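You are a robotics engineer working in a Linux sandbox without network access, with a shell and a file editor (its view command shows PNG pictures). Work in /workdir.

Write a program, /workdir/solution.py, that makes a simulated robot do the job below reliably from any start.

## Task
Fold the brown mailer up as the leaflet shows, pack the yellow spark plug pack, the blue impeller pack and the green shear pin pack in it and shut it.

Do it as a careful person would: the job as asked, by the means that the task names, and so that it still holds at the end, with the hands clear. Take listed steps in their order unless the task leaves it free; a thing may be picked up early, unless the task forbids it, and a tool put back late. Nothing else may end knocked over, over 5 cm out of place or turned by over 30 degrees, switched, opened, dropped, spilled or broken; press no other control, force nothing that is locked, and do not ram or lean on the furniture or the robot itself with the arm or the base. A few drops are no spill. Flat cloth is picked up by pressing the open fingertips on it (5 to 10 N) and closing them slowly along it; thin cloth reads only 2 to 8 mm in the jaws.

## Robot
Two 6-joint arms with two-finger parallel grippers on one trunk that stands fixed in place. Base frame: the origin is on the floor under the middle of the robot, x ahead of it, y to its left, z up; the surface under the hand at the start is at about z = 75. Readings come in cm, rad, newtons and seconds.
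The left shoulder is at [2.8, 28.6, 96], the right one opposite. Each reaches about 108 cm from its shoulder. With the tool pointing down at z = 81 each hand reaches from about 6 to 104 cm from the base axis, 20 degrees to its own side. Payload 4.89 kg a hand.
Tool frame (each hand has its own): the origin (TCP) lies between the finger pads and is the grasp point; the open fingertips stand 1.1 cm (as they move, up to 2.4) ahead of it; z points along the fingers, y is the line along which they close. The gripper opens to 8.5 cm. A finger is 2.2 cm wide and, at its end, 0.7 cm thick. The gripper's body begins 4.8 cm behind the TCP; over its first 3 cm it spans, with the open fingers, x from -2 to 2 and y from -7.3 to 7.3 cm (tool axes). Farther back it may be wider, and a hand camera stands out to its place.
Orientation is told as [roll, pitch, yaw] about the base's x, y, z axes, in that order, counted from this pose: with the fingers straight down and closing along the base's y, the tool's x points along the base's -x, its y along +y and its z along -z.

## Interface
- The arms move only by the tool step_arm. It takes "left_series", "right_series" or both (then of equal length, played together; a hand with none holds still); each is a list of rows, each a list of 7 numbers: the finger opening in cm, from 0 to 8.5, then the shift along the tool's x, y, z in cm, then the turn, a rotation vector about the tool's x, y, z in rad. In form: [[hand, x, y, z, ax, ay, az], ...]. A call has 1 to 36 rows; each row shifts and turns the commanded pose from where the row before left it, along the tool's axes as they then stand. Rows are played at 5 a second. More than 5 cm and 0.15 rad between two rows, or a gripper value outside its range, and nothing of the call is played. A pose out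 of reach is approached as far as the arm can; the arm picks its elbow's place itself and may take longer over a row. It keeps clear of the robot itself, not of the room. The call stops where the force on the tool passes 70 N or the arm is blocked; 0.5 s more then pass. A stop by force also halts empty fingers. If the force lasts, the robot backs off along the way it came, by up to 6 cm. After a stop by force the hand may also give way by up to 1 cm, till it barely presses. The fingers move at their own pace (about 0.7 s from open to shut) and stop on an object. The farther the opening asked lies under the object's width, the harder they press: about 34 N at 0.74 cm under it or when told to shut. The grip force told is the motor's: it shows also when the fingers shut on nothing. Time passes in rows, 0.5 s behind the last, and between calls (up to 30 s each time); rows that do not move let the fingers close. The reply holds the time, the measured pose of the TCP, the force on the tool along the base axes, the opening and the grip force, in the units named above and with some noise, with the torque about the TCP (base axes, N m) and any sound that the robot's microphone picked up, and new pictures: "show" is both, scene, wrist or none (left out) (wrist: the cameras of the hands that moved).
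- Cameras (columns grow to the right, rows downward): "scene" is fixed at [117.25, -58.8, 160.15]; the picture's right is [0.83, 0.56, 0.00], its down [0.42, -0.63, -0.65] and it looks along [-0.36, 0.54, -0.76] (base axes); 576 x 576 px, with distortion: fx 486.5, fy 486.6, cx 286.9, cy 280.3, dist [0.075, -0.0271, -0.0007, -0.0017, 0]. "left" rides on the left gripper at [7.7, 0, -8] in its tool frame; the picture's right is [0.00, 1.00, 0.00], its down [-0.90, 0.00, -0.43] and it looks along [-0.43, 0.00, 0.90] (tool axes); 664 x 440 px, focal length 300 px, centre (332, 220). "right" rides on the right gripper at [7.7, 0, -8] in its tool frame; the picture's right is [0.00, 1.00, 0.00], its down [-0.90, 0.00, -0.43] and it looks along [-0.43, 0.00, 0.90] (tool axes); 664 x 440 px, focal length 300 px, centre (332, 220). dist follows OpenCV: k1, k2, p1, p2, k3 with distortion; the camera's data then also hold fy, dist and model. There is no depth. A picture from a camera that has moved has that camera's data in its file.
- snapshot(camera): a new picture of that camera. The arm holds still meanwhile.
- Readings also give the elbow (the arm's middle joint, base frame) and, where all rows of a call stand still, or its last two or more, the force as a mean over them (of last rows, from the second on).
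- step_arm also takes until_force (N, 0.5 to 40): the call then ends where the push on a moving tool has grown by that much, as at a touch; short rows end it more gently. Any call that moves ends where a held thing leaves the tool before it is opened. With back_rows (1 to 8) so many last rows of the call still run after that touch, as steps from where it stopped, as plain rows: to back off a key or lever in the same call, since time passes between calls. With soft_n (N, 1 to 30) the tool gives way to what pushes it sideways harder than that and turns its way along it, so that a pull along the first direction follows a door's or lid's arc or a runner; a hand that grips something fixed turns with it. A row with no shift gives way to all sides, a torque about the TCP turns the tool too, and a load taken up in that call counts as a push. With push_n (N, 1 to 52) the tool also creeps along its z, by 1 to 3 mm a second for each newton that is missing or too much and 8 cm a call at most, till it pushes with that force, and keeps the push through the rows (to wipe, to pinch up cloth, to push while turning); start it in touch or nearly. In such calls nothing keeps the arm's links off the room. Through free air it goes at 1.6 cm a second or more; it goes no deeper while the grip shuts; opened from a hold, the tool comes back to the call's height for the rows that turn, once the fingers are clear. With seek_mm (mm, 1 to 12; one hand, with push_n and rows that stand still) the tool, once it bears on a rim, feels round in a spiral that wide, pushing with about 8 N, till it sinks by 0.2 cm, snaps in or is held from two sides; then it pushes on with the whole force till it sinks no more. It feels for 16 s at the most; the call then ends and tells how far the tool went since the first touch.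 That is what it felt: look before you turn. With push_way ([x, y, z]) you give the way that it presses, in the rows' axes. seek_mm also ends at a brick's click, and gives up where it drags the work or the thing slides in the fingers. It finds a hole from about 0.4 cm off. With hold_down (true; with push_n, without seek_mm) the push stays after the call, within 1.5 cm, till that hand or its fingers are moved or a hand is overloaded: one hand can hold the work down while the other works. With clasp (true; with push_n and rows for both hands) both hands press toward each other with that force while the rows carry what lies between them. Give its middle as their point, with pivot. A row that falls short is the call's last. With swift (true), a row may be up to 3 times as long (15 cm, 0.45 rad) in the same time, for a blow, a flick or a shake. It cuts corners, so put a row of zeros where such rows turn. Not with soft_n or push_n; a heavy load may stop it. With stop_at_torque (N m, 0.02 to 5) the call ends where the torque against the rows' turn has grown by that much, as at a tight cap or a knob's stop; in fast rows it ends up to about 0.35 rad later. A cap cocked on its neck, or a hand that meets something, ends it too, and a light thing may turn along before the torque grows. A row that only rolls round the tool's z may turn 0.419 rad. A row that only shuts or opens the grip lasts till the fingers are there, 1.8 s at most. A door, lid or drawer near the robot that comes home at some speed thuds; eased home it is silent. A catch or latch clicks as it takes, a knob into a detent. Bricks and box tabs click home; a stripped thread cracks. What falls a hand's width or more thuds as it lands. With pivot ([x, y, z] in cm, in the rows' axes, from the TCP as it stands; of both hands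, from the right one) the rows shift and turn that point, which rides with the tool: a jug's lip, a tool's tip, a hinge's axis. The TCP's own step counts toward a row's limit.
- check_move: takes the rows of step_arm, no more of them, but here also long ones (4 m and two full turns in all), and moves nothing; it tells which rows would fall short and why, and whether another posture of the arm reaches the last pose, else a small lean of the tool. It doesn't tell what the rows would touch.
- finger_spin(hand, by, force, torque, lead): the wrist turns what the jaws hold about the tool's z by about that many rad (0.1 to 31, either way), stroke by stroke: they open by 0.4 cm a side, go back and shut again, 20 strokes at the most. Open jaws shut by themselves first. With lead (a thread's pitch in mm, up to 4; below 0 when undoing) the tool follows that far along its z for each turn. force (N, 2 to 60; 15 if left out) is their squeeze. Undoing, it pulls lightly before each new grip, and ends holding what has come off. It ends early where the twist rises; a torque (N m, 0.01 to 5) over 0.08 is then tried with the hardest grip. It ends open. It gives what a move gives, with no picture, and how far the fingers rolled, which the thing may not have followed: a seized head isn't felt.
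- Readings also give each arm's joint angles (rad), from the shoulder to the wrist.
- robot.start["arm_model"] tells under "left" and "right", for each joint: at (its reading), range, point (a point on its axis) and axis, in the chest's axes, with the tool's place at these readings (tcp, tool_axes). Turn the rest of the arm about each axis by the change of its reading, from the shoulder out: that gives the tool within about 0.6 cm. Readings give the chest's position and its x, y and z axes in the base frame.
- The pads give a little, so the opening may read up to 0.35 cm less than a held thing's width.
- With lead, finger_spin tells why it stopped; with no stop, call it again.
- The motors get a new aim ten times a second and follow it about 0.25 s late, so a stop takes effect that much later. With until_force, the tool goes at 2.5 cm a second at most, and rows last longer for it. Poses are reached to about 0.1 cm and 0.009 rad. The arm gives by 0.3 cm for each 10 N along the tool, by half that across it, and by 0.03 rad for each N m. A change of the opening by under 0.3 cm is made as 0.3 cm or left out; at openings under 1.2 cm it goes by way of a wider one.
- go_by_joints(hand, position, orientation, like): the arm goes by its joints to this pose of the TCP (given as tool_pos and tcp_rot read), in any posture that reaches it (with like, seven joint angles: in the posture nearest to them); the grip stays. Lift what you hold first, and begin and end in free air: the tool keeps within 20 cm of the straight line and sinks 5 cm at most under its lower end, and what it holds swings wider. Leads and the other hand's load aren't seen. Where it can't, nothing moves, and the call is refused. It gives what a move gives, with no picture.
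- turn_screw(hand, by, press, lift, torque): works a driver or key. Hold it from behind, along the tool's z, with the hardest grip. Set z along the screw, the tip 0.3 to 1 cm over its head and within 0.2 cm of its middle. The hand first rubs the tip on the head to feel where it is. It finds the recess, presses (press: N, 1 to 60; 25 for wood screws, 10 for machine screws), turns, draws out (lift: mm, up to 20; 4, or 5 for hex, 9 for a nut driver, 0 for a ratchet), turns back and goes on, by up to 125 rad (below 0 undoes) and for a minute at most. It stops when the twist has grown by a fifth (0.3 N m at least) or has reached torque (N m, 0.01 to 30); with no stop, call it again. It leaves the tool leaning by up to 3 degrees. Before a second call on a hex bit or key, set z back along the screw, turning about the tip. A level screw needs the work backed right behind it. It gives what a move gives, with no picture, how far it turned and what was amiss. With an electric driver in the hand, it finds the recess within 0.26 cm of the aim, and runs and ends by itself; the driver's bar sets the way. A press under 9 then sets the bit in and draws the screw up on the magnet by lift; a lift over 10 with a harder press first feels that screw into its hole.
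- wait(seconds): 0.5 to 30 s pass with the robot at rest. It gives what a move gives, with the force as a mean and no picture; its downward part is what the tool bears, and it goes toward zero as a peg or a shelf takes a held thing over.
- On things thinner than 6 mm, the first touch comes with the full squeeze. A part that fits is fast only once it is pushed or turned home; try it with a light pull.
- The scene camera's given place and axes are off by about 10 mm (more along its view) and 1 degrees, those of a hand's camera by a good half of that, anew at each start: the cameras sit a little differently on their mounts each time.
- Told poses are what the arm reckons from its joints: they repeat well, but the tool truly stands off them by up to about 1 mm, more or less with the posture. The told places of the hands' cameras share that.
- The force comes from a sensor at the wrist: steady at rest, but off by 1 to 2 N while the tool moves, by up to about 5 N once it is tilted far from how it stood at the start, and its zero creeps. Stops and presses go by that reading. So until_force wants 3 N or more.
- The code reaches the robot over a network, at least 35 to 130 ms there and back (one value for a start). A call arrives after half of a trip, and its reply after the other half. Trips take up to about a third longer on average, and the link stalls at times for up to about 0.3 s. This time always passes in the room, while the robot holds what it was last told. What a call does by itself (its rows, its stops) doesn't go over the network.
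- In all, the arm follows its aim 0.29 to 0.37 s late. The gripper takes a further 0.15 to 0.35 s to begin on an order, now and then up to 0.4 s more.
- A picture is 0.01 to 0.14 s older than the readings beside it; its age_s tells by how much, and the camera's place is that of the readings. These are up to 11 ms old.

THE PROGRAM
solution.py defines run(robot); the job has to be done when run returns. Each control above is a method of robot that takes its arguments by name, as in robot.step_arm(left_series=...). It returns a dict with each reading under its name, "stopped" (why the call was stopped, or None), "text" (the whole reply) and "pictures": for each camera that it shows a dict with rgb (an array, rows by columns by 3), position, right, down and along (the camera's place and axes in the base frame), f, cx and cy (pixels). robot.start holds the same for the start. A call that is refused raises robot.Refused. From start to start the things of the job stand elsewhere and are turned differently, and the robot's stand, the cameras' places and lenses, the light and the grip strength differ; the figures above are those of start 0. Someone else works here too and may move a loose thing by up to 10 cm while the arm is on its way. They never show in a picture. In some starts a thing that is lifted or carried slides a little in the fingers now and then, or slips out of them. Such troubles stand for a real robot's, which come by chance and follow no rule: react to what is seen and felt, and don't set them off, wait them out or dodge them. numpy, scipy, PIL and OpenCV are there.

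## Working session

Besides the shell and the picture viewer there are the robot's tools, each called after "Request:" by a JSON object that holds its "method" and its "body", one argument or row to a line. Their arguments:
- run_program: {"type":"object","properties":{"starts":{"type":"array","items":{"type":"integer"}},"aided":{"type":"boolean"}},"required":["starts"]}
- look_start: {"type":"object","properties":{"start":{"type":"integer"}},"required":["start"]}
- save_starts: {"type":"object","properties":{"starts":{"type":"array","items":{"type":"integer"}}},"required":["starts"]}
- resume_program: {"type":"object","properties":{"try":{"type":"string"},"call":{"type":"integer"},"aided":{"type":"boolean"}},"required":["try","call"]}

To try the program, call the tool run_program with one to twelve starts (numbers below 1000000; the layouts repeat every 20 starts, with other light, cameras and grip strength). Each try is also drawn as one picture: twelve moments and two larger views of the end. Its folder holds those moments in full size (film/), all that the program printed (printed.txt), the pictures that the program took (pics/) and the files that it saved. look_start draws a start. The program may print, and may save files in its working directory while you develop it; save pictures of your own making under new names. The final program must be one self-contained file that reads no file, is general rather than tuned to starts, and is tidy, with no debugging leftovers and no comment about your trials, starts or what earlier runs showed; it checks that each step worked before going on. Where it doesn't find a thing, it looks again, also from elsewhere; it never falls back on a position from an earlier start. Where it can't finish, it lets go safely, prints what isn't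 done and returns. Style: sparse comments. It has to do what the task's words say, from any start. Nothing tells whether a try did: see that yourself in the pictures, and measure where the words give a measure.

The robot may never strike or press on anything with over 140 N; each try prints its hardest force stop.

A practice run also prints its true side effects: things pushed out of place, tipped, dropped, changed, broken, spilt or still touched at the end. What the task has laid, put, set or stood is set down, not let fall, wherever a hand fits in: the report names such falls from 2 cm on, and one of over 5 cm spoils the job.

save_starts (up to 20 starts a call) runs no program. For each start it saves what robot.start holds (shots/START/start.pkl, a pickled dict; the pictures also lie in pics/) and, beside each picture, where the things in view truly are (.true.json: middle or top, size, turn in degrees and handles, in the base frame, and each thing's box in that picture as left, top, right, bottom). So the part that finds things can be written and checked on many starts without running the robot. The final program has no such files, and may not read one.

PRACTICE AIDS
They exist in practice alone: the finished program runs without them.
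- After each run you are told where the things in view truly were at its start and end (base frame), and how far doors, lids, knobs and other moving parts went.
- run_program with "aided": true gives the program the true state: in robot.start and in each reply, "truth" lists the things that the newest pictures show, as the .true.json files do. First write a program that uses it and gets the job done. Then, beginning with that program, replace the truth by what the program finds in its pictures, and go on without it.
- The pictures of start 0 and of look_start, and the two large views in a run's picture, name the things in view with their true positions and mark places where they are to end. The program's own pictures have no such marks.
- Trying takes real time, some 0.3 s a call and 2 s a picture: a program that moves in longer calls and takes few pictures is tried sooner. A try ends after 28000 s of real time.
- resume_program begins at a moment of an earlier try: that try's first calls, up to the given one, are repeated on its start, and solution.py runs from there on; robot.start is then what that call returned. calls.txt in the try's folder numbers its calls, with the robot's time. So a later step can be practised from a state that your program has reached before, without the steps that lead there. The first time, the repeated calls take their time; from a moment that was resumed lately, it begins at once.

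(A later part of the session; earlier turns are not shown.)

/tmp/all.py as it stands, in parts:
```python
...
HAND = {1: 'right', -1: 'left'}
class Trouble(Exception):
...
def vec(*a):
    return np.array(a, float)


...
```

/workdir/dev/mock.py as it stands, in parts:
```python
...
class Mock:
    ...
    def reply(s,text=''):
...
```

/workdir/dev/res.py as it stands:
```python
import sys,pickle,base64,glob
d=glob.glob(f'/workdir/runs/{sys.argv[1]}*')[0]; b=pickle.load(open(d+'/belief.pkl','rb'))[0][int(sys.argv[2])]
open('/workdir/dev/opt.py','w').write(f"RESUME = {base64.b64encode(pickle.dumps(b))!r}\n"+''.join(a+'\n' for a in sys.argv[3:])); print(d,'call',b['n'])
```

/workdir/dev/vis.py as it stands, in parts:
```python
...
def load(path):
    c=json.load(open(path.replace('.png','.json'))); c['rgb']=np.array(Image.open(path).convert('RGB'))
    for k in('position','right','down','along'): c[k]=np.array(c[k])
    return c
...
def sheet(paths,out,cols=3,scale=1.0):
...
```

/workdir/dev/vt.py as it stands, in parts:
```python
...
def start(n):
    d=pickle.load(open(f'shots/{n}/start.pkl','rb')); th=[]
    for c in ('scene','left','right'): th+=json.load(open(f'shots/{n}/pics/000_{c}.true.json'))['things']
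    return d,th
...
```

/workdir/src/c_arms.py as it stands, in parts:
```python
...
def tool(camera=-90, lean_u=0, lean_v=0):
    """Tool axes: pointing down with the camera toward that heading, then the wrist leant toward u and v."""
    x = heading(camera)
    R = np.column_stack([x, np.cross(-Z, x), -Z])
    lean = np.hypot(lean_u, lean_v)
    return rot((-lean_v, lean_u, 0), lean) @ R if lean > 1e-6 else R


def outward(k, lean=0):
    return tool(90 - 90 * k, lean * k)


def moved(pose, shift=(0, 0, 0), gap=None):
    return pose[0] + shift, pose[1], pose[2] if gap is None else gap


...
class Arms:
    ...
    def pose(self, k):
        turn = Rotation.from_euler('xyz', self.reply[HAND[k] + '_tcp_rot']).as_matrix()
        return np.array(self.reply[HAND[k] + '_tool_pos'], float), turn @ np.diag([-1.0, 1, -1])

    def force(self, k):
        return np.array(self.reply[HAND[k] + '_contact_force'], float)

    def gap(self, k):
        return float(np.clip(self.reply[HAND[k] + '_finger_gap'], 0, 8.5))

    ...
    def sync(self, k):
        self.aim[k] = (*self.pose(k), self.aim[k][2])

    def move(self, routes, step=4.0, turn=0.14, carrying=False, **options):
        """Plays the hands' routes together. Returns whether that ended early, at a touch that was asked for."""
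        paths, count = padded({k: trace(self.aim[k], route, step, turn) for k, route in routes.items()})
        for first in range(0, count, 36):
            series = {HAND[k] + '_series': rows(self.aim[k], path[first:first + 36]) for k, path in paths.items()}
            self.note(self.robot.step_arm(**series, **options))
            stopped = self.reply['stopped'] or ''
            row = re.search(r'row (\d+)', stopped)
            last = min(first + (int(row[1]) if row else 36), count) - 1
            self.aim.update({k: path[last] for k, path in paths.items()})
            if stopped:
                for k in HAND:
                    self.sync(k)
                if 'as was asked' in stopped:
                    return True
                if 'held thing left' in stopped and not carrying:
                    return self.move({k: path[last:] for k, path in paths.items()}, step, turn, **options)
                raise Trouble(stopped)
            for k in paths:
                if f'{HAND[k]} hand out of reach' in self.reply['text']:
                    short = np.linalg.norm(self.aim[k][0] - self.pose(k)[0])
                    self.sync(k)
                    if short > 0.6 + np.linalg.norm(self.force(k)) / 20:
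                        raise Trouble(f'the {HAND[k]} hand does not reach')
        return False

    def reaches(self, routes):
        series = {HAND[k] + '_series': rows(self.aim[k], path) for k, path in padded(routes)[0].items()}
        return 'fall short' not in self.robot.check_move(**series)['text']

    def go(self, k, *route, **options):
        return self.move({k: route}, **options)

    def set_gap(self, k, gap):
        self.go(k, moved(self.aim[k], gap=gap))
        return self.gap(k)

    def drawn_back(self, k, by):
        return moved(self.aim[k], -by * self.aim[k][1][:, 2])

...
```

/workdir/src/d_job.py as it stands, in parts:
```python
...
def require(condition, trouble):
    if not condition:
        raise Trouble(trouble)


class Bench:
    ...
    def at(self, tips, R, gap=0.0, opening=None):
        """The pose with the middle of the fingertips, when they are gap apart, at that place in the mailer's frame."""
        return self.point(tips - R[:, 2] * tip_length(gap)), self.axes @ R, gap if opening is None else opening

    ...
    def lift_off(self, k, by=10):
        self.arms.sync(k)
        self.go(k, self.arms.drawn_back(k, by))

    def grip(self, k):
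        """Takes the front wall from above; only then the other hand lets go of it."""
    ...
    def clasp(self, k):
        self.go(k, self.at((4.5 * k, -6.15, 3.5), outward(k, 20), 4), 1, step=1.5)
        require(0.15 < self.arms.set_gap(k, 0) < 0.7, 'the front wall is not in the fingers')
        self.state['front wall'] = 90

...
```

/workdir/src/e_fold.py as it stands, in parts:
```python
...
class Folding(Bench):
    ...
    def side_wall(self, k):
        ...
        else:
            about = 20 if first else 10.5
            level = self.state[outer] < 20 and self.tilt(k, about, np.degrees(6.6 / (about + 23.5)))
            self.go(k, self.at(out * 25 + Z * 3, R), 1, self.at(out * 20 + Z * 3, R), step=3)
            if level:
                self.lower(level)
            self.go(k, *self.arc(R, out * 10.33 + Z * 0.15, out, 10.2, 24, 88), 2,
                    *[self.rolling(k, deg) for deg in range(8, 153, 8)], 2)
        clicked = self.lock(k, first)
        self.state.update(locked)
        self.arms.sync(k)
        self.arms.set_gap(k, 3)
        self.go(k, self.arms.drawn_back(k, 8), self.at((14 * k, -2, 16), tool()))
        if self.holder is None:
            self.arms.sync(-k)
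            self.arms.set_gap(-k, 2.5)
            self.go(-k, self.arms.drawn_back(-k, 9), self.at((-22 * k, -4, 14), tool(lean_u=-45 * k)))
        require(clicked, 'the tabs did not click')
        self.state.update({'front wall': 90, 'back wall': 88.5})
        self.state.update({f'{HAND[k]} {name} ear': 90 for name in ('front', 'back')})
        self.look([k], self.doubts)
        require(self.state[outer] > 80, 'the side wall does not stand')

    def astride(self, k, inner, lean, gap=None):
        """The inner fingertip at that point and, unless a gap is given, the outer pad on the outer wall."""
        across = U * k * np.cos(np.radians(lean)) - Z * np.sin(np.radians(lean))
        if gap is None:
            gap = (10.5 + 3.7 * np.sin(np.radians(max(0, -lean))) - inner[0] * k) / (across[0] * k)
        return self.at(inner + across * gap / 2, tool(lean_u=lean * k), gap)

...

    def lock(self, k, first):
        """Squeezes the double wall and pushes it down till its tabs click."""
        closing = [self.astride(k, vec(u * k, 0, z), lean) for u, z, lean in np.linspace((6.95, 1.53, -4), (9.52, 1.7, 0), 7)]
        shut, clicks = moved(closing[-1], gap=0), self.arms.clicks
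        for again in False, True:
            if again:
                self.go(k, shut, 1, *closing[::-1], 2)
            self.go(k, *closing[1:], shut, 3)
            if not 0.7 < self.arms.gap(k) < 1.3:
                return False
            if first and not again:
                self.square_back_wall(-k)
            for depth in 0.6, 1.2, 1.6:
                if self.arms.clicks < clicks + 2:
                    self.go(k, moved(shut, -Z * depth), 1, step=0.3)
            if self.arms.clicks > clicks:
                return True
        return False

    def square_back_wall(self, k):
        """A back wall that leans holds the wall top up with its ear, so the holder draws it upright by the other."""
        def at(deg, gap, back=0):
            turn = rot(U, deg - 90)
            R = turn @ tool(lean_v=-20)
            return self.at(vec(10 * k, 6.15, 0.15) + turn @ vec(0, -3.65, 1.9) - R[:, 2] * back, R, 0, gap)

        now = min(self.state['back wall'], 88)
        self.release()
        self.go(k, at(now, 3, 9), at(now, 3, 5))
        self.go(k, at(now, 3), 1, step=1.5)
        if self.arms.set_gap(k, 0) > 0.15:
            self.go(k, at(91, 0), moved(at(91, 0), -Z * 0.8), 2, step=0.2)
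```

View /workdir/runs/045_start3/film.png

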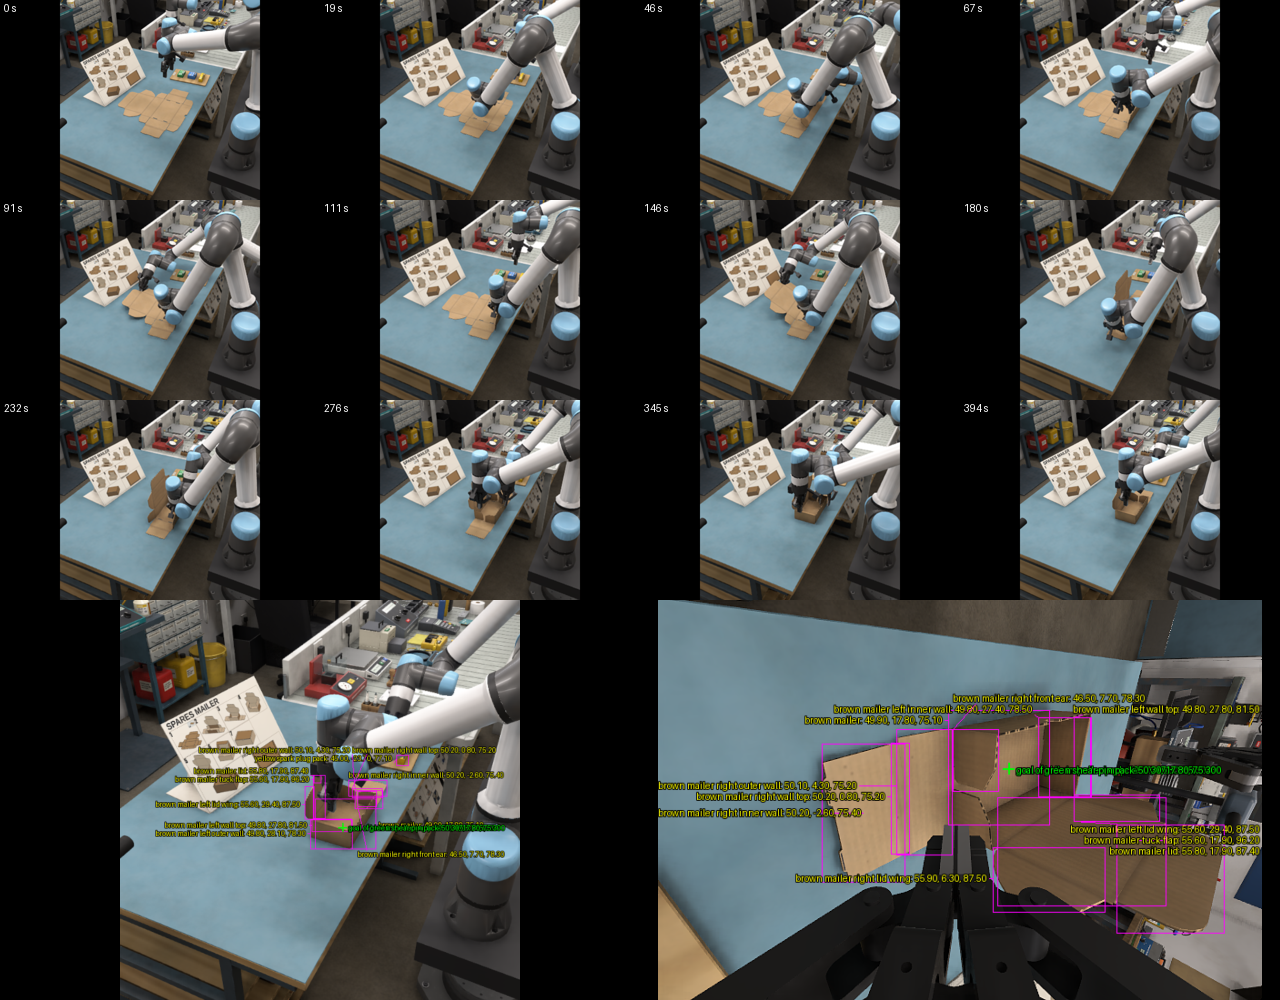

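```bash
cd /workdir && cat > dev/lg.sh <<'E'
#!/bin/sh
# lg.sh run first last
sed -n "$2,$3p" /workdir/runs/$1*/log.txt | grep -v 'look>look' | sed -E 's/\[ +/[/g; s/ +/ /g; s/\. / /g; s/ \]/]/g; s/front_wall|back_wall>|side_wall/~/; s/g0.00//g; s/F\[-?[01] -?[01] -?[01]\]//g' | cut -c1-${4:-230}
E
chmod +x dev/lg.sh; dev/lg.sh 045 126 230; grep -h -o "stopped in row.*" runs/0[34]*/printed.txt | sed -E 's/row [0-9]+/row N/' | sort | uniq -c | sort -rn | head -5 | cut -c1-300
```

```text
128 236s ears>grip>release L[-6.73 -5.94 8.78]g3.46 | 
129 239s ears>grip L[-19.92 -6.07 12.75] | 
130 240s ears>slide R[4.44 -6.18 3.32]g0.28 | x=50.0 
 look 132 [(149, 0.99)] {'x': 0.08, 'y': 0.07, 'yaw': 0.3}
133 247s ears>ear L[-6.45 -2.47 0.8]F[-7 5 12] | LfrontE=145 y=17.8 
134 253s ears>ear>wait R[4.51 -6.3 3.3]F[4 -1 0]g0.32 L[-6.43 -2.51 0.8]F[-6 4 12] | 
135 256s ears>ear L[-18.93 -0.17 4.65] | LfrontE=85 y=18.1 
136 262s ears>ear R[4.49 -6.21 3.3]F[4 1 0]g0.32 L[-6.48 2.59 0.81]F[-7 -7 13] | back=85 LbackE=142 x=50.1 y=17.8 yaw=-91.1 
137 268s ears>ear>wait R[4.49 -6.21 3.3]F[4 1 0]g0.32 L[-6.45 2.63 0.81]F[-6 -6 13] | 
138 271s ears>ear L[-18.93 -0.21 4.68] | back=83 LbackE=83 x=49.9 y=18.2 yaw=-90.0 
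139 275s ears L[-17.02 -0.1 14.72] | 
 look 141 [(129, 0.96), (125, 0.94), (125, 0.95)] {'LfrontE': 5.0, 'LbackE': 6.9, 'x': -0.22, 'y': 0.08, 'yaw': -0.5}
== 4 rolling the left side wall after call 141 t=276
142 277s ~>slide R[4.73 -5.9 3.32]g0.28 | x=50.2 y=17.9 
143 280s ~ L[-25.99 -0.19 8.69] | 
 look 145 [(158, 0.98)] {'LfrontE': 5.0, 'x': 0.03, 'y': -0.05, 'yaw': 0.3}
146 283s ~>tilt R[5.24 -6.21 5.65]g0.28 | front=85 Router=5 Rtop=2 y=17.7 yaw=-89.1 
148 285s ~ R[5.42 -6.31 5.5]F[5 -1 -2]g0.32 L[-20.1 -0.09 1.77]F[-6 1 2] | front=82 Router=2 Louter=6 Ltop=13 Linner=12 x=49.9 y=17.1 
149 287s ~>lower R[4.7 -6.22 3.47]F[6 0 2]g0.32 L[-20.06 -0.09 1.73]F[-4 0 1] | front=90 back=81 Louter=15 Ltop=11 Linner=10 x=50.2 y=17.6 yaw=-90.0 
150 294s ~ R[4.65 -6.17 3.36]F[5 0 0]g0.32 L[-8.86 0.04 0.54]F[-4 0 1]g3.74 | back=84 LfrontE=90 LbackE=93 Louter=90 Ltop=87 Linner=70 
151 297s ~>lock L[-9.95 -0.07 0.52]F[1 -1 3]g0.94 | LbackE=90 Ltop=70 Linner=110 y=17.8 
152 298s ~>lock>square_back_wall>release>set_gap R[4.54 -6.15 3.45]g3.46 L[-9.93 -0.06 0.52]F[1 -2 3]g0.91 | x=50.3 yaw=-88.9 
153 300s ~>lock>square_back_wall>release R[6.94 -6.2 9.96]g3.46 | 
154 303s ~>lock>square_back_wall R[10.01 1.59 7.33]g3.01 | 
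155 304s ~>lock>square_back_wall R[9.96 2.65 2.49]g3.01 L[-9.94 -0.06 0.51]F[1 -2 4]g0.91 | 
156 306s ~>lock>square_back_wall>set_gap R[9.98 2.66 2.42]g0.32 | RbackE=90 
157 309s ~>lock>square_back_wall R[9.93 2.45 1.94]F[3 -4 16]g0.32 | back=91 
158 310s ~>lock R[9.93 2.46 1.93]F[2 -3 15]g0.32 L[-9.95 -0.07 0.5]F[-1 -5 20]g0.91 | 
159 311s ~>lock R[9.94 2.46 1.93]F[2 -2 15]g0.32 L[-9.96 -0.06 0.27]F[-1 -6 28]g0.91 | Ltop=73 Linner=107 
160 312s ~>lock R[9.94 2.46 1.93]F[2 -2 14]g0.32 L[-9.96 -0.05 0.25]F[-2 -8 37]g0.91 | 
161 316s ~>lock R[9.92 2.49 1.93]F[2 -3 16]g0.32 L[-8.92 -0.09 0.47]F[-5 -2 2]g3.92 | front=88 Linner=106 
162 319s ~>lock R[9.91 2.5 1.93]F[2 -3 16]g0.32 L[-9.93 -0.11 0.37]g0.91 | 
163 320s ~>lock R[9.91 2.5 1.93]F[1 -1 15]g0.32 L[-9.93 -0.12 0.36]F[0 -3 11]g0.91 | Ltop=74 
164 322s ~>lock R[9.92 2.5 1.93]F[1 -1 14]g0.32 L[-9.93 -0.11 0.35]F[-1 -8 28]g0.91 | Router=0 
165 323s ~>lock R[9.92 2.5 1.93]F[1 0 14]g0.32 L[-9.92 -0.06 0.25]F[-2 -11 39]g0.91 | Ltop=77 Linner=104 
166 325s ~>set_gap R[9.89 2.51 1.91]F[2 -2 16]g0.32 L[-9.93 -0.04 0.35]g3.04 | 
167 327s ~ R[9.89 2.51 1.9]F[2 -2 15]g0.32 L[-14.07 -1.98 14.56] | 
168 328s ~>set_gap R[9.89 2.51 1.94]g2.48 | RbackE=86 
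169 331s ~ R[22.08 -3.96 13.32] | 
TROUBLE the tabs did not click
170 333s withdraw R[27.69 -3.85 20.19] | 
171 335s withdraw L[-14.09 -1.87 22.55] | 
172 337s withdraw R[25.97 -3.84 20.05] L[-26 -4.07 20.05] | 
 look 175 [(221, 0.87), (216, 0.86), (216, 0.86)] {'Ltop': 5.5, 'Linner': -5.6, 'x': 0.06, 'y': 0.01, 'yaw': -0.4}
176 341s ~>grip R[15.91 -6.26 13.96]g3.99 | 
 look 178 [(169, 0.94)] {'Ltop': 5.5, 'x': -0.23, 'y': 0.14, 'yaw': 0.4}
179 344s ~>grip R[6.74 -6.32 9.9]g3.99 | 
180 345s ~>grip>clasp R[4.47 -6.17 3.46]g3.99 | 
181 347s ~>grip>clasp>set_gap R[4.41 -6.17 3.3]g0.28 | front=90 x=50.1 
182 348s ~>slide R[4.43 -6.22 3.33]g0.28 | x=49.9 
183 350s ~ L[-26 -0.06 10]F[0 -2 1] | yaw=-90.0 
 look 185 [(128, 0.99)] {'Ltop': 5.5, 'Linner': -5.6, 'x': 0.03, 'y': -0.2, 'yaw': 0.2}
186 357s ~ L[-8.84 0.01 1.84]g3.88 | Ltop=74 Linner=105 
187 360s ~>lock L[-10.03 -0.01 1.71]F[-3 0 0]g0.94 | back=90 
188 362s ~>lock>square_back_wall>release>set_gap R[4.13 -6.25 3.38]g3.46 | y=17.7 
189 363s ~>lock>square_back_wall>release R[6.56 -6.16 9.94]g3.46 | 
190 366s ~>lock>square_back_wall R[9.95 1.03 6.91]g3.01 | 
191 368s ~>lock>square_back_wall R[9.94 2.51 2.12]g3.01 | 
192 369s ~>lock>square_back_wall>set_gap R[9.99 2.55 2.07]g0.32 | RbackE=90 
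193 371s ~>lock>square_back_wall R[9.93 2.51 1.93]F[4 -4 19]g0.32 | 
194 373s ~>lock R[9.93 2.51 1.93]F[3 -3 18]g0.32 L[-9.96 -0.03 1.72]F[-2 -6 18]g0.91 | 
195 374s ~>lock R[9.93 2.51 1.93]F[3 -2 17]g0.32 L[-9.97 -0.01 1.65]F[-2 -9 31]g0.91 | 
196 375s ~>lock R[9.93 2.52 1.93]F[3 -2 17]g0.32 L[-9.96 0.09 1.27]F[-2 -7 30]g0.91 | Ltop=77 Linner=104 
197 378s ~>lock R[9.9 2.54 1.92]F[2 -3 18]g0.32 L[-8.79 0 1.71]g3.81 | back=91 
198 382s ~>lock R[9.89 2.55 1.92]F[2 -3 17]g0.32 L[-9.97 -0.09 1.74]g0.94 | 
199 383s ~>lock R[9.9 2.55 1.92]F[2 -2 17]g0.32 L[-9.98 -0.07 1.73]F[-1 -4 16]g0.94 | 
200 384s ~>lock R[9.9 2.55 1.92]F[2 -1 16]g0.32 L[-9.99 -0.03 1.62]F[-2 -7 28]g0.94 | 
201 385s ~>lock R[9.9 2.55 1.92]F[1 -1 16]g0.32 L[-9.97 0.06 1.22]F[-2 -8 28]g0.94 | Ltop=79 Linner=101 
202 388s ~>set_gap R[9.89 2.56 1.92]F[2 -3 18]g0.32 L[-9.98 0.06 1.32]F[-1 -2 0]g3.04 | 
203 389s ~ R[9.88 2.56 1.92]F[2 -2 16]g0.32 L[-14 -2.02 14.91]F[0 -2 0] | front=87 
204 391s ~>set_gap R[9.85 2.56 1.95]g2.48 | RbackE=86 
205 394s ~ R[22.08 -3.9 13.26] | 
TROUBLE the tabs did not click
end {'front': 87.3, 'back': 91.2, 'lid': 0.2, 'flap': -0.0, 'RfrontE': 89.4, 'RbackE': 86.3, 'Rwing': 1.2, 'Router': 0.8, 'Rtop': 1.1, 'Rinner': 1.1, 'LfrontE': 89.5, 'LbackE': 89.6, 'Lwing': 0.9, 'Louter': 89.7, 'Ltop': 79.1, 'Li
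      6 stopped in row N (right hand): the held thing left the tool; the commanded pose is now the measured one
      6 stopped in row N (left hand): the force on the tool passed its limit at 70 N (the readings are from after the stop); the commanded pose is now the measured one
      3 stopped in row N (left hand): the held thing left the tool; the commanded pose is now the measured one
```

```bash
cd /workdir && grep -c heard runs/045*/log.txt; for r in 035 036 037 038; do echo == $r; grep -E "^(rolled|pinched|pushed|look side)|heard" runs/$r*/printed.txt | sed -E 's/ (lid|Llidwing|Rlidwing)=[-0-9]+//g; s/wall//g; s/ear/E/g' | cut -c1-215 | head -14; done; grep -n -A32 "def side" dev/lib2.py | cut -c1-200; grep -h "finger_force" runs/03*/printed.txt | head -2
```

```text
0
== 035
pinched t=162 r tip[9.99 0.01 1.79] F[ 0.6 -1.2  9.2] g0.93 | back=85 front=90 LfrontE=-8 Louter=1 Ltop=1 RbackE=90 RfrontE=90 Rinner=109 Router=90 Rtop=71 | [46.42 19.89] -90.0
  text: ['hEd: click, click']
pushed t=164 r tip[9.97 0.05 1.57] F[ 2.3 -3.1 15.4] g0.93 | back=86 front=90 LfrontE=-8 Louter=1 Ltop=1 RbackE=90 RfrontE=90 Rinner=100 Router=90 Rtop=80 | [46.42 19.89] -90.0
pushed t=166 r tip[9.96 0.05 1.57] F[ 4.2 -2.7 27.4] g0.93 | back=87 front=90 LfrontE=-8 Louter=1 Ltop=1 RbackE=90 RfrontE=90 Rinner=100 Router=90 Rtop=80 | [46.42 19.89] -90.0
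look side t=170 r tip[12.12 -1.9  16.04] F[-0.   0.6 -0.3] g0.0 | back=88 front=90 LfrontE=-8 Louter=1 Ltop=1 Rinner=100 Router=90 Rtop=80 | [46.32 20.  ] -90.0
== 036
pinched t=202 l tip[-9.61  0.08  1.98] F[13.8 -2.1 14.3] g2.36 | back=86 front=90 LbackE=89 LfrontE=90 Linner=66 Louter=89 Ltop=96 RbackE=86 RfrontE=88 Router=1 | [46.28 19.91] -90.0
pushed t=204 l tip[-9.62  0.07  1.97] F[12.5 -7.  28.5] g2.33 | back=86 front=90 LbackE=89 LfrontE=90 Linner=67 Louter=89 Ltop=95 RbackE=86 RfrontE=88 Router=1 | [46.28 19.91] -90.0
pushed t=206 l tip[-9.63  0.08  1.97] F[12.4 -9.5 42.4] g2.33 | back=86 front=90 LbackE=89 LfrontE=90 Linner=68 Louter=89 Ltop=94 RbackE=86 RfrontE=88 Router=1 | [46.28 19.91] -90.0
pushed t=207 l tip[-9.65  0.09  1.96] F[11.6 -9.6 55.5] g2.29 | back=86 front=90 LbackE=89 LfrontE=90 Linner=69 Louter=89 Ltop=93 RbackE=86 RfrontE=88 Router=1 | [46.28 19.91] -90.0
look side t=212 l tip[-14.01  -1.85  16.08] F[-0.4  0.4  0. ] g0.0 | back=85 front=90 LfrontE=87 Linner=39 Ltop=54 RbackE=86 RfrontE=88 Rtop=1 | [46.17 19.91] -90.0
pinched t=238 r tip[9.94 0.03 1.84] F[ 1.3 -1.1  9.1] g0.93 | front=90 LfrontE=87 Linner=39 Louter=50 Ltop=54 RbackE=90 RfrontE=90 Rinner=109 Router=90 Rtop=72 | [46.17 19.91] -90.0
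pushed t=239 r tip[9.94 0.03 1.83] F[ 4.  -3.6 20.9] g0.93 | front=90 LfrontE=87 Linner=39 Louter=50 Ltop=54 RbackE=90 RfrontE=90 Rinner=108 Router=90 Rtop=72 | [46.17 19.91] -90.0
pushed t=241 r tip[9.92 0.04 1.82] F[ 6.7 -5.8 31.6] g0.93 | front=90 LfrontE=87 Linner=39 Louter=50 Ltop=54 RbackE=90 RfrontE=90 Rinner=108 Router=90 Rtop=73 | [46.17 19.91] -90.0
  text: ['hEd: click, click']
pushed t=242 r tip[9.91 0.06 1.69] F[ 6.6 -4.8 40.3] g0.93 | front=90 LfrontE=87 Linner=39 Louter=50 Ltop=54 RbackE=90 RfrontE=90 Rinner=99 Router=90 Rtop=81 | [46.17 19.91] -90.0
look side t=247 r tip[14.01 -1.83 16.06] F[-0.2  0.2 -0.1] g0.0 | back=88 front=90 LbackE=88 LfrontE=87 Linner=39 Louter=50 Ltop=54 RfrontE=90 Router=90 Rtop=81 | [46.08 20.  ] -90.0
== 037
rolled t=201 l tip[-8.78 -0.    1.85] F[-0.6  1.1  2.6] g3.72 | back=86 front=90 LbackE=90 LfrontE=90 Linner=53 Louter=90 Ltop=98 RbackE=86 RfrontE=88 Router=1 | [46.28 19.91] -90.0
pinched t=204 l tip[-10.     0.03   1.89] F[-1.  -1.2  6. ] g0.93 | back=86 front=90 LbackE=90 LfrontE=90 Linner=109 Louter=90 Ltop=71 RbackE=86 RfrontE=88 Router=1 | [46.28 19.91] -90.0
pushed t=205 l tip[-10.     0.03   1.88] F[-0.1 -4.8 22.5] g0.93 | back=86 front=90 LbackE=90 LfrontE=90 Linner=108 Louter=90 Ltop=72 RbackE=86 RfrontE=88 Router=1 | [46.28 19.91] -90.0
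  text: ['hEd: click, click']
pushed t=207 l tip[-9.99  0.04  1.65] F[ 0.2 -6.7 33.5] g0.96 | back=87 front=90 LbackE=90 LfrontE=90 Linner=99 Louter=90 Ltop=82 RbackE=86 RfrontE=88 Router=1 | [46.28 19.91] -90.0
look side t=211 l tip[-13.97  -1.85  15.94] F[ 0.4  0.6 -0.1] g0.0 | back=88 front=90 LfrontE=90 Louter=90 Ltop=82 RbackE=86 RfrontE=88 Router=1 Rtop=1 | [46.18 19.88] -90.0
rolled t=235 r tip[ 8.84 -0.    1.83] F[-1.6  0.6  1.1] g3.97 | back=88 front=90 LfrontE=90 Linner=97 Louter=90 Ltop=82 RbackE=90 RfrontE=90 Rinner=51 Router=90 Rtop=99 | [46.18 19.88] -90.0
pinched t=239 r tip[10.02  0.01  1.81] F[-0.3 -0.4  4.3] g0.93 | front=90 LbackE=90 LfrontE=90 Linner=97 Louter=90 Ltop=82 RbackE=90 RfrontE=90 Rinner=110 Router=90 Rtop=70 | [46.18 19.88] -90.0
pushed t=240 r tip[10.01  0.02  1.81] F[ 2.7 -2.8 15.6] g0.93 | front=90 LbackE=90 LfrontE=90 Linner=97 Louter=90 Ltop=82 RbackE=90 RfrontE=90 Rinner=110 Router=90 Rtop=70 | [46.18 19.88] -90.0
pushed t=242 r tip[10.01  0.02  1.8 ] F[ 3.  -6.5 29.1] g0.93 | front=90 LbackE=90 LfrontE=90 Linner=97 Louter=90 Ltop=82 RbackE=90 RfrontE=90 Rinner=109 Router=90 Rtop=71 | [46.18 19.88] -90.0
  text: ['hEd: click, click']
pushed t=243 r tip[10.    0.05  1.7 ] F[ 4.7 -8.3 36.1] g0.93 | front=90 LbackE=90 LfrontE=90 Linner=97 Louter=90 Ltop=82 RbackE=90 RfrontE=90 Rinner=100 Router=90 Rtop=80 | [46.18 19.88] -90.0
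look side t=247 r tip[13.82 -2.01 16.  ] F[ 0.4  0.2 -0.5] g0.0 | back=89 front=90 LbackE=90 LfrontE=90 Linner=97 Louter=90 Ltop=82 Rtop=80 | [46.15 19.97] -89.4
== 038
pushed t=274 r tip[-2.91  0.33  0.99] F[ 0.1  0.7 -0.3] g0.0 | back=90 front=90 LbackE=90 LfrontE=90 Linner=97 Louter=90 Ltop=82 RbackE=86 RfrontE=88 | [46.13 19.97] -89.6
pushed t=296 r tip[4.49 0.3  1.02] F[-0.69  0.81 -0.1 ] g0.0 | back=90 front=88 LbackE=90 Linner=97 Ltop=82 RbackE=86 RfrontE=88 Rtop=1 | [46.4  20.11] -89.4
117:    def side_wall(s, side, about):
118-        h, o = HAND[side], HAND[-side]; out = U * side; R = ori(-90, (45 * side, 0))
119-        for attempt in range(3):
120-            s.go(o, [s.tilted(-V * side, np.degrees(6.6 / (about + 23.5)), -out * about)], step=1)
121-            s.go(h, [s.at(out * 26 + Z * 10, R)], show='wrist'); z = s.truth[h + ' inner wall']['centre'][2] - 75; print('flap', z)
122-            if z > 4.5: break
123-            s.go(o, [s.tilted(U, 0, Z)], step=1); s.ungrip(o); s.grip(o)
124-        s.go(h, [s.at(out * 25 + Z * 3, R), 1, s.at(out * 20 + Z * 3, R)], step=3)
125-        s.go(o, [s.tilted(U, 0, Z)])
126-        path = [s.touching(R, *hinged(out * 10.33 + Z * 0.15, out, Z, 10.2, t)) for t in np.arange(24, 89, 8)]
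127-        s.go(h, path, show='wrist'); s.tell('up', h); s.need(HAND[side] + ' outer wall', 60)
128-        s.roll(side)
129-    def roll(s, side):
130-        h = HAND[side]; out = U * side
131-        def pinch(inner, lean, gap=None):
132-            across = out * np.cos(np.radians(lean)) - Z * np.sin(np.radians(lean))
133-            if gap is None: gap = (10.5 + 3.7 * np.sin(np.radians(max(0, -lean))) - inner @ out) / (across @ out)
134-            return s.at(inner + across * gap / 2, ori(-90, (lean * side, 0)), gap)
135-        def roll(psi):
136-            top, _ = hinged(out * 10.33 + Z * 6.45, Z, -out, 0.67, min(psi * 0.8, 90)); point, n = hinged(top, Z, -out, np.interp(psi, [90, 130], [5.2, 5.5]), psi)
137-            lean = np.interp(psi, [0, 60, 90, 120, 152], [45, 45, 35, 20, -4])
138-            inner = point + n * (0.15 + 0.75 * max(0, np.cos(np.radians(psi + lean))))
139-            return pinch(inner, lean, min(psi / 9, 7.5) if psi < 90 else None)
140-        s.heard = ''
141-        s.go(h, [roll(t) for t in np.arange(8, 153, 8)] + [2], show='wrist'); s.tell('rolled', h)
142-        path = [pinch(out * u + Z * z, lean) for u, z, lean in np.linspace((6.95, 1.53, -4), (9.52, 1.7, 0), 7)[1:]]
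143-        p, Q, _ = path[-1]
144-        s.go(h, path + [(p, Q, 0), 3], show='wrist'); s.tell('pinched', h)
145-        for d in (0.6, 1.2, 1.6):
146-            if s.heard.count('click') >= 2 or s.r[h + '_finger_gap'] > 1.2: break
147-            s.go(h, [(p - Z * d, Q, 0), 1], step=0.3, show='wrist'); s.tell('pushed', h)
148-        s.go(h, [(p, Q, 3), 2, (p + Z * 8, Q, 3), s.at(out * 14 - V * 2 + Z * 16, Q, 0)]); s.look(h, 'side'); print(s.heard); s.need(h + ' outer wall', 85); s.need(h + ' wall top', 78)
149-    def swap(s, h):
left_finger_force: 26.8
right_finger_force: 25.0
```

```bash
cd /workdir && ls runs/045_start3/pics | tr '\n' ' '; python3 - <<'E'
import sys; sys.path.insert(0,'dev'); import vis, glob
vis.sheet(['runs/045_start3/pics/174_right.png','runs/045_start3/pics/175_left.png','runs/045_start3/pics/178_right.png','runs/045_start3/pics/185_left.png'],'v/a.png',2)
E
```

```text
000_left.json 000_left.png 000_right.json 000_right.png 000_scene.json 000_scene.png 002_right.json 002_right.png 003_left.json 003_left.png 006_right.json 006_right.png 007_left.json 007_left.png 009_right.json 009_right.png 010_left.json 010_left.png 016_right.json 016_right.png 017_left.json 017_left.png 024_right.json 024_right.png 037_right.json 037_right.png 045_right.json 045_right.png 051_left.json 051_left.png 059_right.json 059_right.png 062_right.json 062_right.png 075_right.json 075_right.png 076_left.json 076_left.png 080_left.json 080_left.png 088_right.json 088_right.png 090_right.json 090_right.png 097_right.json 097_right.png 099_right.json 099_right.png 114_left.json 114_left.png 120_left.json 120_left.png 127_right.json 127_right.png 131_left.json 131_left.png 138_right.json 138_right.png 149_right.json 149_right.png 160_left.json 160_left.png 171_left.json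 171_left.png 176_left.json 176_left.png 178_left.json 178_left.png 208_right.json 208_right.png 209_left.json 209_left.png 212_right.json 212_right.png 220_left.json 220_left.png Traceback (most recent call last):
  File "<stdin>", line 2, in <module>
  File "/workdir/dev/vis.py", line 30, in sheet
    ims=[Image.open(p).convert('RGB') for p in paths]
         ~~~~~~~~~~^^^
    fp = builtins.open(filename, "rb")
FileNotFoundError: [Errno 2] No such file or directory: 'runs/045_start3/pics/174_right.png'
```

```bash
cd /workdir && wc -l runs/045_start3/calls.txt; sed -n '8,13p' runs/045_start3/calls.txt; python3 - <<'E'
import sys; sys.path.insert(0,'dev'); import vis, glob
vis.sheet(['runs/045_start3/pics/208_right.png','runs/045_start3/pics/209_left.png','runs/045_start3/pics/212_right.png','runs/045_start3/pics/220_left.png'],'v/a.png',2)
E
python3 - <<'E'
import pickle
for n in range(6):
    s=pickle.load(open(f'/workdir/shots/{n}/start.pkl','rb')); print(s['text'].count('force'), end=' ')
E
grep -h -o "finger_force[^ ]* [0-9.]*" runs/0*/printed.txt | sort | uniq -c | head
```

```text
205 runs/045_start3/calls.txt
8 11.8 s snapshot
9 11.9 s snapshot
10 14.1 s check_move
11 14.1 s check_move
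12 16.0 s step_arm
13 16.9 s step_arm
4 4 4 4 4 4       2 finger_force', 
      1 finger_force: 25.0
      1 finger_force: 26.8
```

View /workdir/v/a.png

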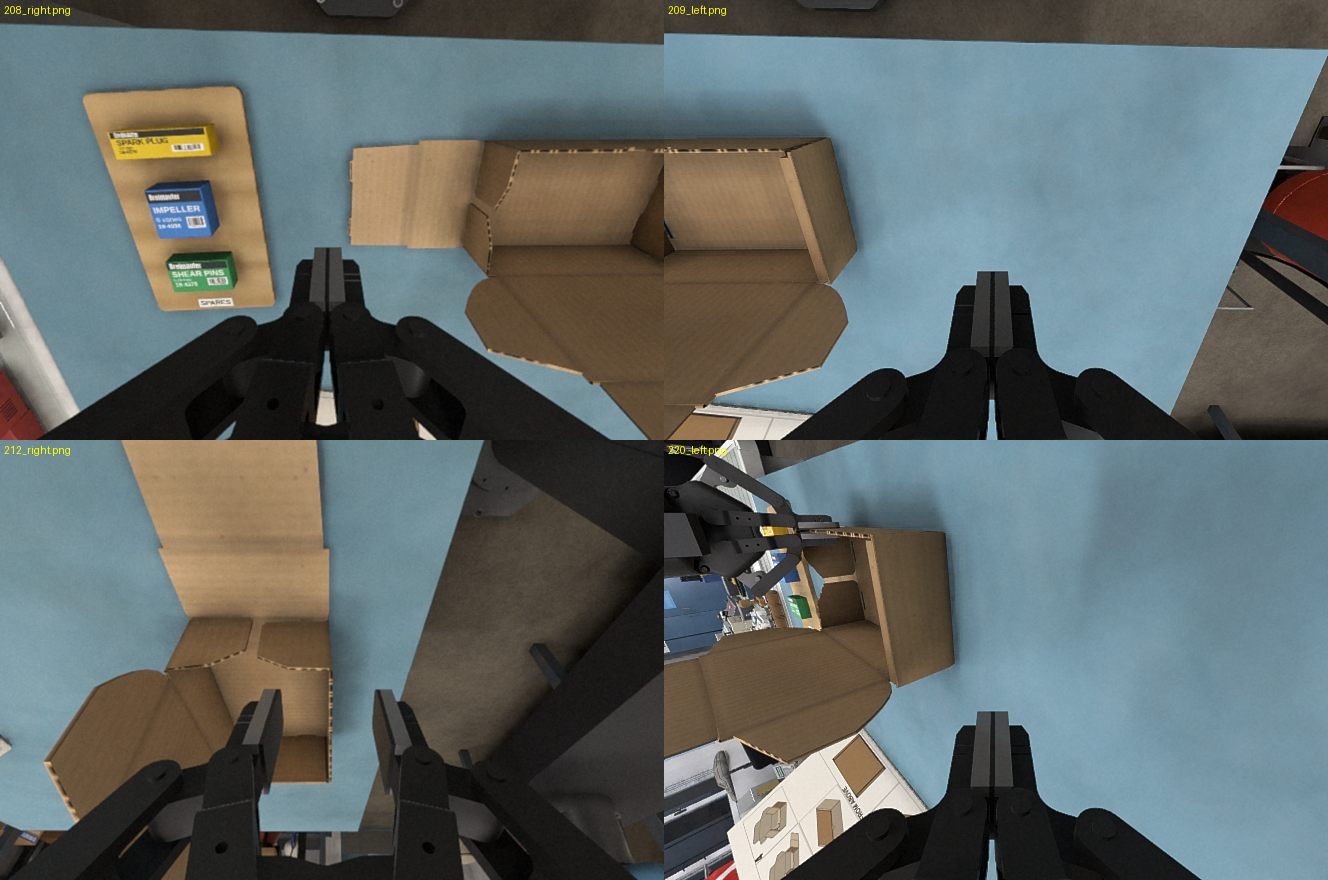

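```bash
cd /workdir && python3 - <<'E'
p='src/c_arms.py'; s=open(p).read()
s=s.replace('''            for k in paths:
                if f'{HAND[k]} hand out of reach' in self.reply['text']:
                    short = np.linalg.norm(self.aim[k][0] - self.pose(k)[0])
                    self.sync(k)
                    if short > 0.6 + np.linalg.norm(self.force(k)) / 20:
                        raise Trouble(f'the {HAND[k]} hand does not reach')
        return False
''','''            for k in paths:
                if f'{HAND[k]} hand out of reach' in self.reply['text'] and self.astray(k) > 0.6:
                    self.sync(k)
                    raise Trouble(f'the {HAND[k]} hand does not reach')
        for k in paths:
            if np.linalg.norm(self.force(k)) < 3 and self.astray(k) > 0.3:
                self.sync(k)
        return False

    def astray(self, k):
        """How far the hand stands off its aim, beyond what the force on it accounts for."""
        (p, R), (q, Q, _) = self.pose(k), self.aim[k]
        turned = Rotation.from_matrix(R.T @ Q).magnitude()
        return max(np.linalg.norm(p - q), 12 * turned) - np.linalg.norm(self.force(k)) / 20
''')
s=s.replace('''    def drawn_back(self''','''    def relax(self, k, gap):
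        """Takes the load off the hand where it stands, and sets its opening."""
        self.go(k, (self.pose(k)[0], self.aim[k][1], gap))

    def drawn_back(self''')
open(p,'w').write(s)
p='src/d_job.py'; s=open(p).read()
s=s.replace('''        self.arms.sync(k)
        self.go(k, self.arms.drawn_back(k, by))''','''        self.go(k, (self.arms.pose(k)[0], *self.arms.aim[k][1:]), self.arms.drawn_back(k, by))''')
s=s.replace('''            self.arms.sync(k)
            if self.arms.gap(k) > 0.15:
                self.arms.set_gap(k, min(self.arms.gap(k) + 2, 8.5))
''','''            self.arms.relax(k, min(self.arms.gap(k) + 2, 8.5) if self.arms.gap(k) > 0.15 else 0)
''')
s=s.replace("self.at((4.5 * k, -6.15, 3.5), outward(k, 20), 4)","self.at((4.5 * k, -6.15, 3), outward(k, 20), 4)")
open(p,'w').write(s)
p='src/e_fold.py'; s=open(p).read()
a=s.index("        clicked = self.lock(k, first)"); b=s.index("        self.state.update({'front wall': 90, 'back wall': 88.5})")
s=s[:a]+'''        clicked = self.lock(k, first)
        self.state.update(locked)
        self.go(k, moved(self.arms.aim[k], Z * 3), self.at((14 * k, -2, 16), tool()))
        if self.holder is None:
            self.arms.relax(-k, 2.5)
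            self.go(-k, self.arms.drawn_back(-k, 9), self.at((-22 * k, -4, 14), tool(lean_u=-45 * k)))
        require(clicked, 'the tabs did not click')
'''+s[b:]
a=s.index("    def lock(self"); b=s.index("    def square_back_wall")
s=s[:a]+'''    def lock(self, k, first):
        """Squeezes the double wall and draws its tabs into their slots; presses on its top if they don't click."""
        closing = [self.astride(k, vec(u * k, 0, z), lean) for u, z, lean in np.linspace((6.95, 1.53, -4), (9.52, 1.7, 0), 7)]
        shut, clicks = moved(closing[-1], gap=0), self.arms.clicks
        self.go(k, *closing[1:], shut, 3)
        require(0.7 < self.arms.gap(k) < 1.3, 'the inner wall is not down')
        if first:
            self.square_back_wall(-k)
        for depth in 0.7, 1.3, 1.9:
            if self.arms.clicks < clicks + 2:
                self.go(k, moved(shut, -Z * depth), 1, step=0.2)
        self.arms.relax(k, 0)
        self.arms.set_gap(k, 2.5)
        self.go(k, self.at((9.8 * k, 0, 8.5), tool(), 2.5))
        if self.arms.clicks < clicks + 2:
            self.go(k, self.at((9.8 * k, 0, 8.5), tool()), 4, self.at((9.8 * k, 0, 7.2), tool()), 1)
            for z in 6.1, 5.6, 5.2:
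                if self.arms.clicks < clicks + 2:
                    self.go(k, self.at((9.8 * k, 0, z), tool()), 2, step=0.25)
        return self.arms.clicks > clicks

'''+s[b:]
open(p,'w').write(s)
E
grep -n "sync" src/*.py; sed -i 's/(r\[.stopped.\] or ..)\[:110\]/(r["stopped"] or "")[:190]/' dev/dbg.py; python3 dev/mock.py 3 | tail -8; python3 dev/res.py 045 4; ./mk.sh dev/dbg.py dev/opt.py
```

```text
src/c_arms.py:77:    def sync(self, k):
src/c_arms.py:92:                    self.sync(k)
src/c_arms.py:100:                    self.sync(k)
src/c_arms.py:104:                self.sync(k)
rolling the right side wall t=290 calls=121 shots=29 [ 51.99  18.01 -89.99]
packing the green shear pin pack t=326 calls=139 shots=35 [ 52.01  18.01 -89.99]
packing the yellow spark plug pack t=356 calls=153 shots=39 [ 52.02  18.01 -89.97]
packing the blue impeller pack t=382 calls=166 shots=43 [ 52.04  18.   -89.93]
setting the box ready t=400 calls=177 shots=46 [  62.02   15.99 -106.04]
bending the wings t=426 calls=187 shots=50 [  61.98   16.   -106.03]
bending the tuck flap t=449 calls=194 shots=52 [  61.98   16.03 -106.04]
shutting the lid t=476 calls=202 shots=54 [  61.98   16.03 -106.06]
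/workdir/runs/045_start3 call 141
```

Request:
{"method": "resume_program", "body": {
  "try": "045_start3",
  "call": 141,
  "aided": true
}}

```text
start 3: the program ran to its end; ended at 399 s after 66 calls; force stops 1, the hardest at 70 N; side effects: spares front is still touched; spares right side is still touched; spares right inner is still touched; picture: runs/046_start3/film.png
truly, at the start (base frame, cm): brown mailer middle [52.9, 18.7, 75.1], turned -90.0 degrees; yellow spark plug pack middle [45.0, -23.7, 77.1], turned 94.0 degrees; brown mailer inside top [53.3, 18.7, 75.3], turned -90.0 degrees; blue impeller pack middle [51.9, -23.2, 77.2], turned 94.0 degrees; green shear pin pack middle [59.9, -22.6, 76.9], turned 94.0 degrees; brown mailer back wall middle [62.2, 18.7, 75.1], turned to -0.0 degrees (shut 90.0, open 0.0); brown mailer right outer wall middle [53.0, 5.2, 75.1], turned to 0.0 degrees (shut 90.0, open 0.0); brown mailer front wall middle [43.6, 18.6, 75.1], turned to 0.0 degrees (shut 90.0, open 0.0); brown mailer right back ear middle [62.2, 6.0, 75.1], turned to 0.0 degrees (shut 90.0, open 0.0); brown mailer right wall top middle [53.0, 1.7, 75.1], turned to 0.0 degrees (shut 90.0, open 0.0); brown mailer right front ear middle [43.8, 5.9, 75.1], turned to -0.0 degrees (shut 90.0, open 0.0); brown mailer left outer wall middle [52.8, 32.2, 75.1], turned to 0.0 degrees (shut 90.0, open 0.0); brown mailer right inner wall middle [53.1, -1.7, 75.1], turned to 0.0 degrees (shut 90.0, open 0.0); brown mailer lid middle [71.4, 18.8, 75.1], turned to 0.0 degrees (shut 90.0, open 0.0); brown mailer left back ear middle [62.0, 31.5, 75.1], turned to 0.0 degrees (shut 90.0, open 0.0); spares board middle [53.4, -23.1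, 75.4], turned 94.0 degrees
truly, at the end (base frame, cm): brown mailer middle [49.9, 18.0, 75.1], turned -90.0 degrees; yellow spark plug pack middle [45.0, -23.7, 77.1], turned 94.0 degrees; brown mailer inside top [50.3, 17.9, 75.3], turned -90.0 degrees; blue impeller pack middle [51.9, -23.2, 77.2], turned 94.0 degrees; brown mailer right inner wall middle [49.9, 8.8, 78.6], turned to 91.1 degrees (shut 90.0, open 0.0); brown mailer right outer wall middle [49.9, 7.6, 78.3], turned to 89.1 degrees (shut 90.0, open 0.0); brown mailer right wall top middle [49.9, 7.9, 81.5], turned to 78.3 degrees (shut 90.0, open 0.0); brown mailer right front ear middle [46.5, 8.0, 78.2], turned to 89.5 degrees (shut 90.0, open 0.0); brown mailer front wall middle [43.8, 18.0, 78.3], turned to 90.0 degrees (shut 90.0, open 0.0); brown mailer left inner wall middle [50.0, 27.6, 78.5], turned to 98.4 degrees (shut 90.0, open 0.0); brown mailer left wall top middle [50.0, 28.0, 81.5], turned to 80.8 degrees (shut 90.0, open 0.0); brown mailer left outer wall middle [50.0, 28.3, 78.3], turned to 89.6 degrees (shut 90.0, open 0.0); brown mailer back wall middle [56.0, 17.9, 78.3], turned to 90.8 degrees (shut 90.0, open 0.0); brown mailer lid middle [55.9, 17.9, 87.4], turned to 0.1 degrees (shut 90.0, open 0.0); brown mailer left lid wing middle [55.9, 29.5, 87.5], turned to 0.9 degrees (shut 90.0, open 0.0); brown mailer tuck flap middle [55.8, 17.9, 96.2], turned to -0.0 degrees (shut 90.0, open 0.0)
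truly, parts that move: brown mailer back wall turns from 90 (shut) to 0 (open) degrees: -0 at the start, -0.1 to 91.3 on the way, 90.8 at the end; brown mailer right outer wall turns from 90 (shut) to 0 (open) degrees: 0 at the start, 0 to 90.4 on the way, 89.1 at the end; brown mailer front wall turns from 90 (shut) to 0 (open) degrees: 0 at the start, 0 to 145 on the way, 90 at the end; brown mailer right back ear turns from 90 (shut) to 0 (open) degrees: 0 at the start, -34.6 to 148.9 on the way, 89.5 at the end; brown mailer right wall top turns from 90 (shut) to 0 (open) degrees: 0 at the start, 0 to 99 on the way, 78.3 at the end; brown mailer right front ear turns from 90 (shut) to 0 (open) degrees: -0 at the start, -24 to 153 on the way, 89.5 at the end; brown mailer left outer wall turns from 90 (shut) to 0 (open) degrees: 0 at the start, 0 to 90 on the way, 89.6 at the end; brown mailer right inner wall turns from 90 (shut) to 0 (open) degrees: 0 at the start, 0 to 91.1 on the way, 91.1 at the end
== 4 rolling the left side wall after call 141 t=276
== 5 rolling the right side wall after call 171 t=330
TROUBLE the inner wall is not down
   look 195 BAD  [(142, 0.62), (189, 0.94), (190, 0.93)] {'Rtop': -20.5, 'Rinner': 43.1, 'x': 0.13, 'y': -0.02, 'yaw': -0.2}
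   look 205 BAD  [(81, 0.99)] {'Louter': 4.6, 'x': 0.12, 'y': 0.52, 'yaw': -0.1}
TROUBLE the inner wall is not down
end {'front': 90.0, 'back': 90.8, 'lid': 0.1, 'flap': -0.0, 'RfrontE': 89.5, 'RbackE': 89.5, 'Rwing': 1.0, 'Router': 89.1, 'Rtop': 78.3, 'Rinner': 91.1, 'LfrontE': 89.6, 'LbackE': 89.6, 'Lwing': 0.9, 'Louter': 89.6, 'Ltop': 80.8, 'Linner': 98.4, 'x': np.float64(49.9), 'y': np.float64(18.0), 'yaw': np.float64(-90.4)}
```

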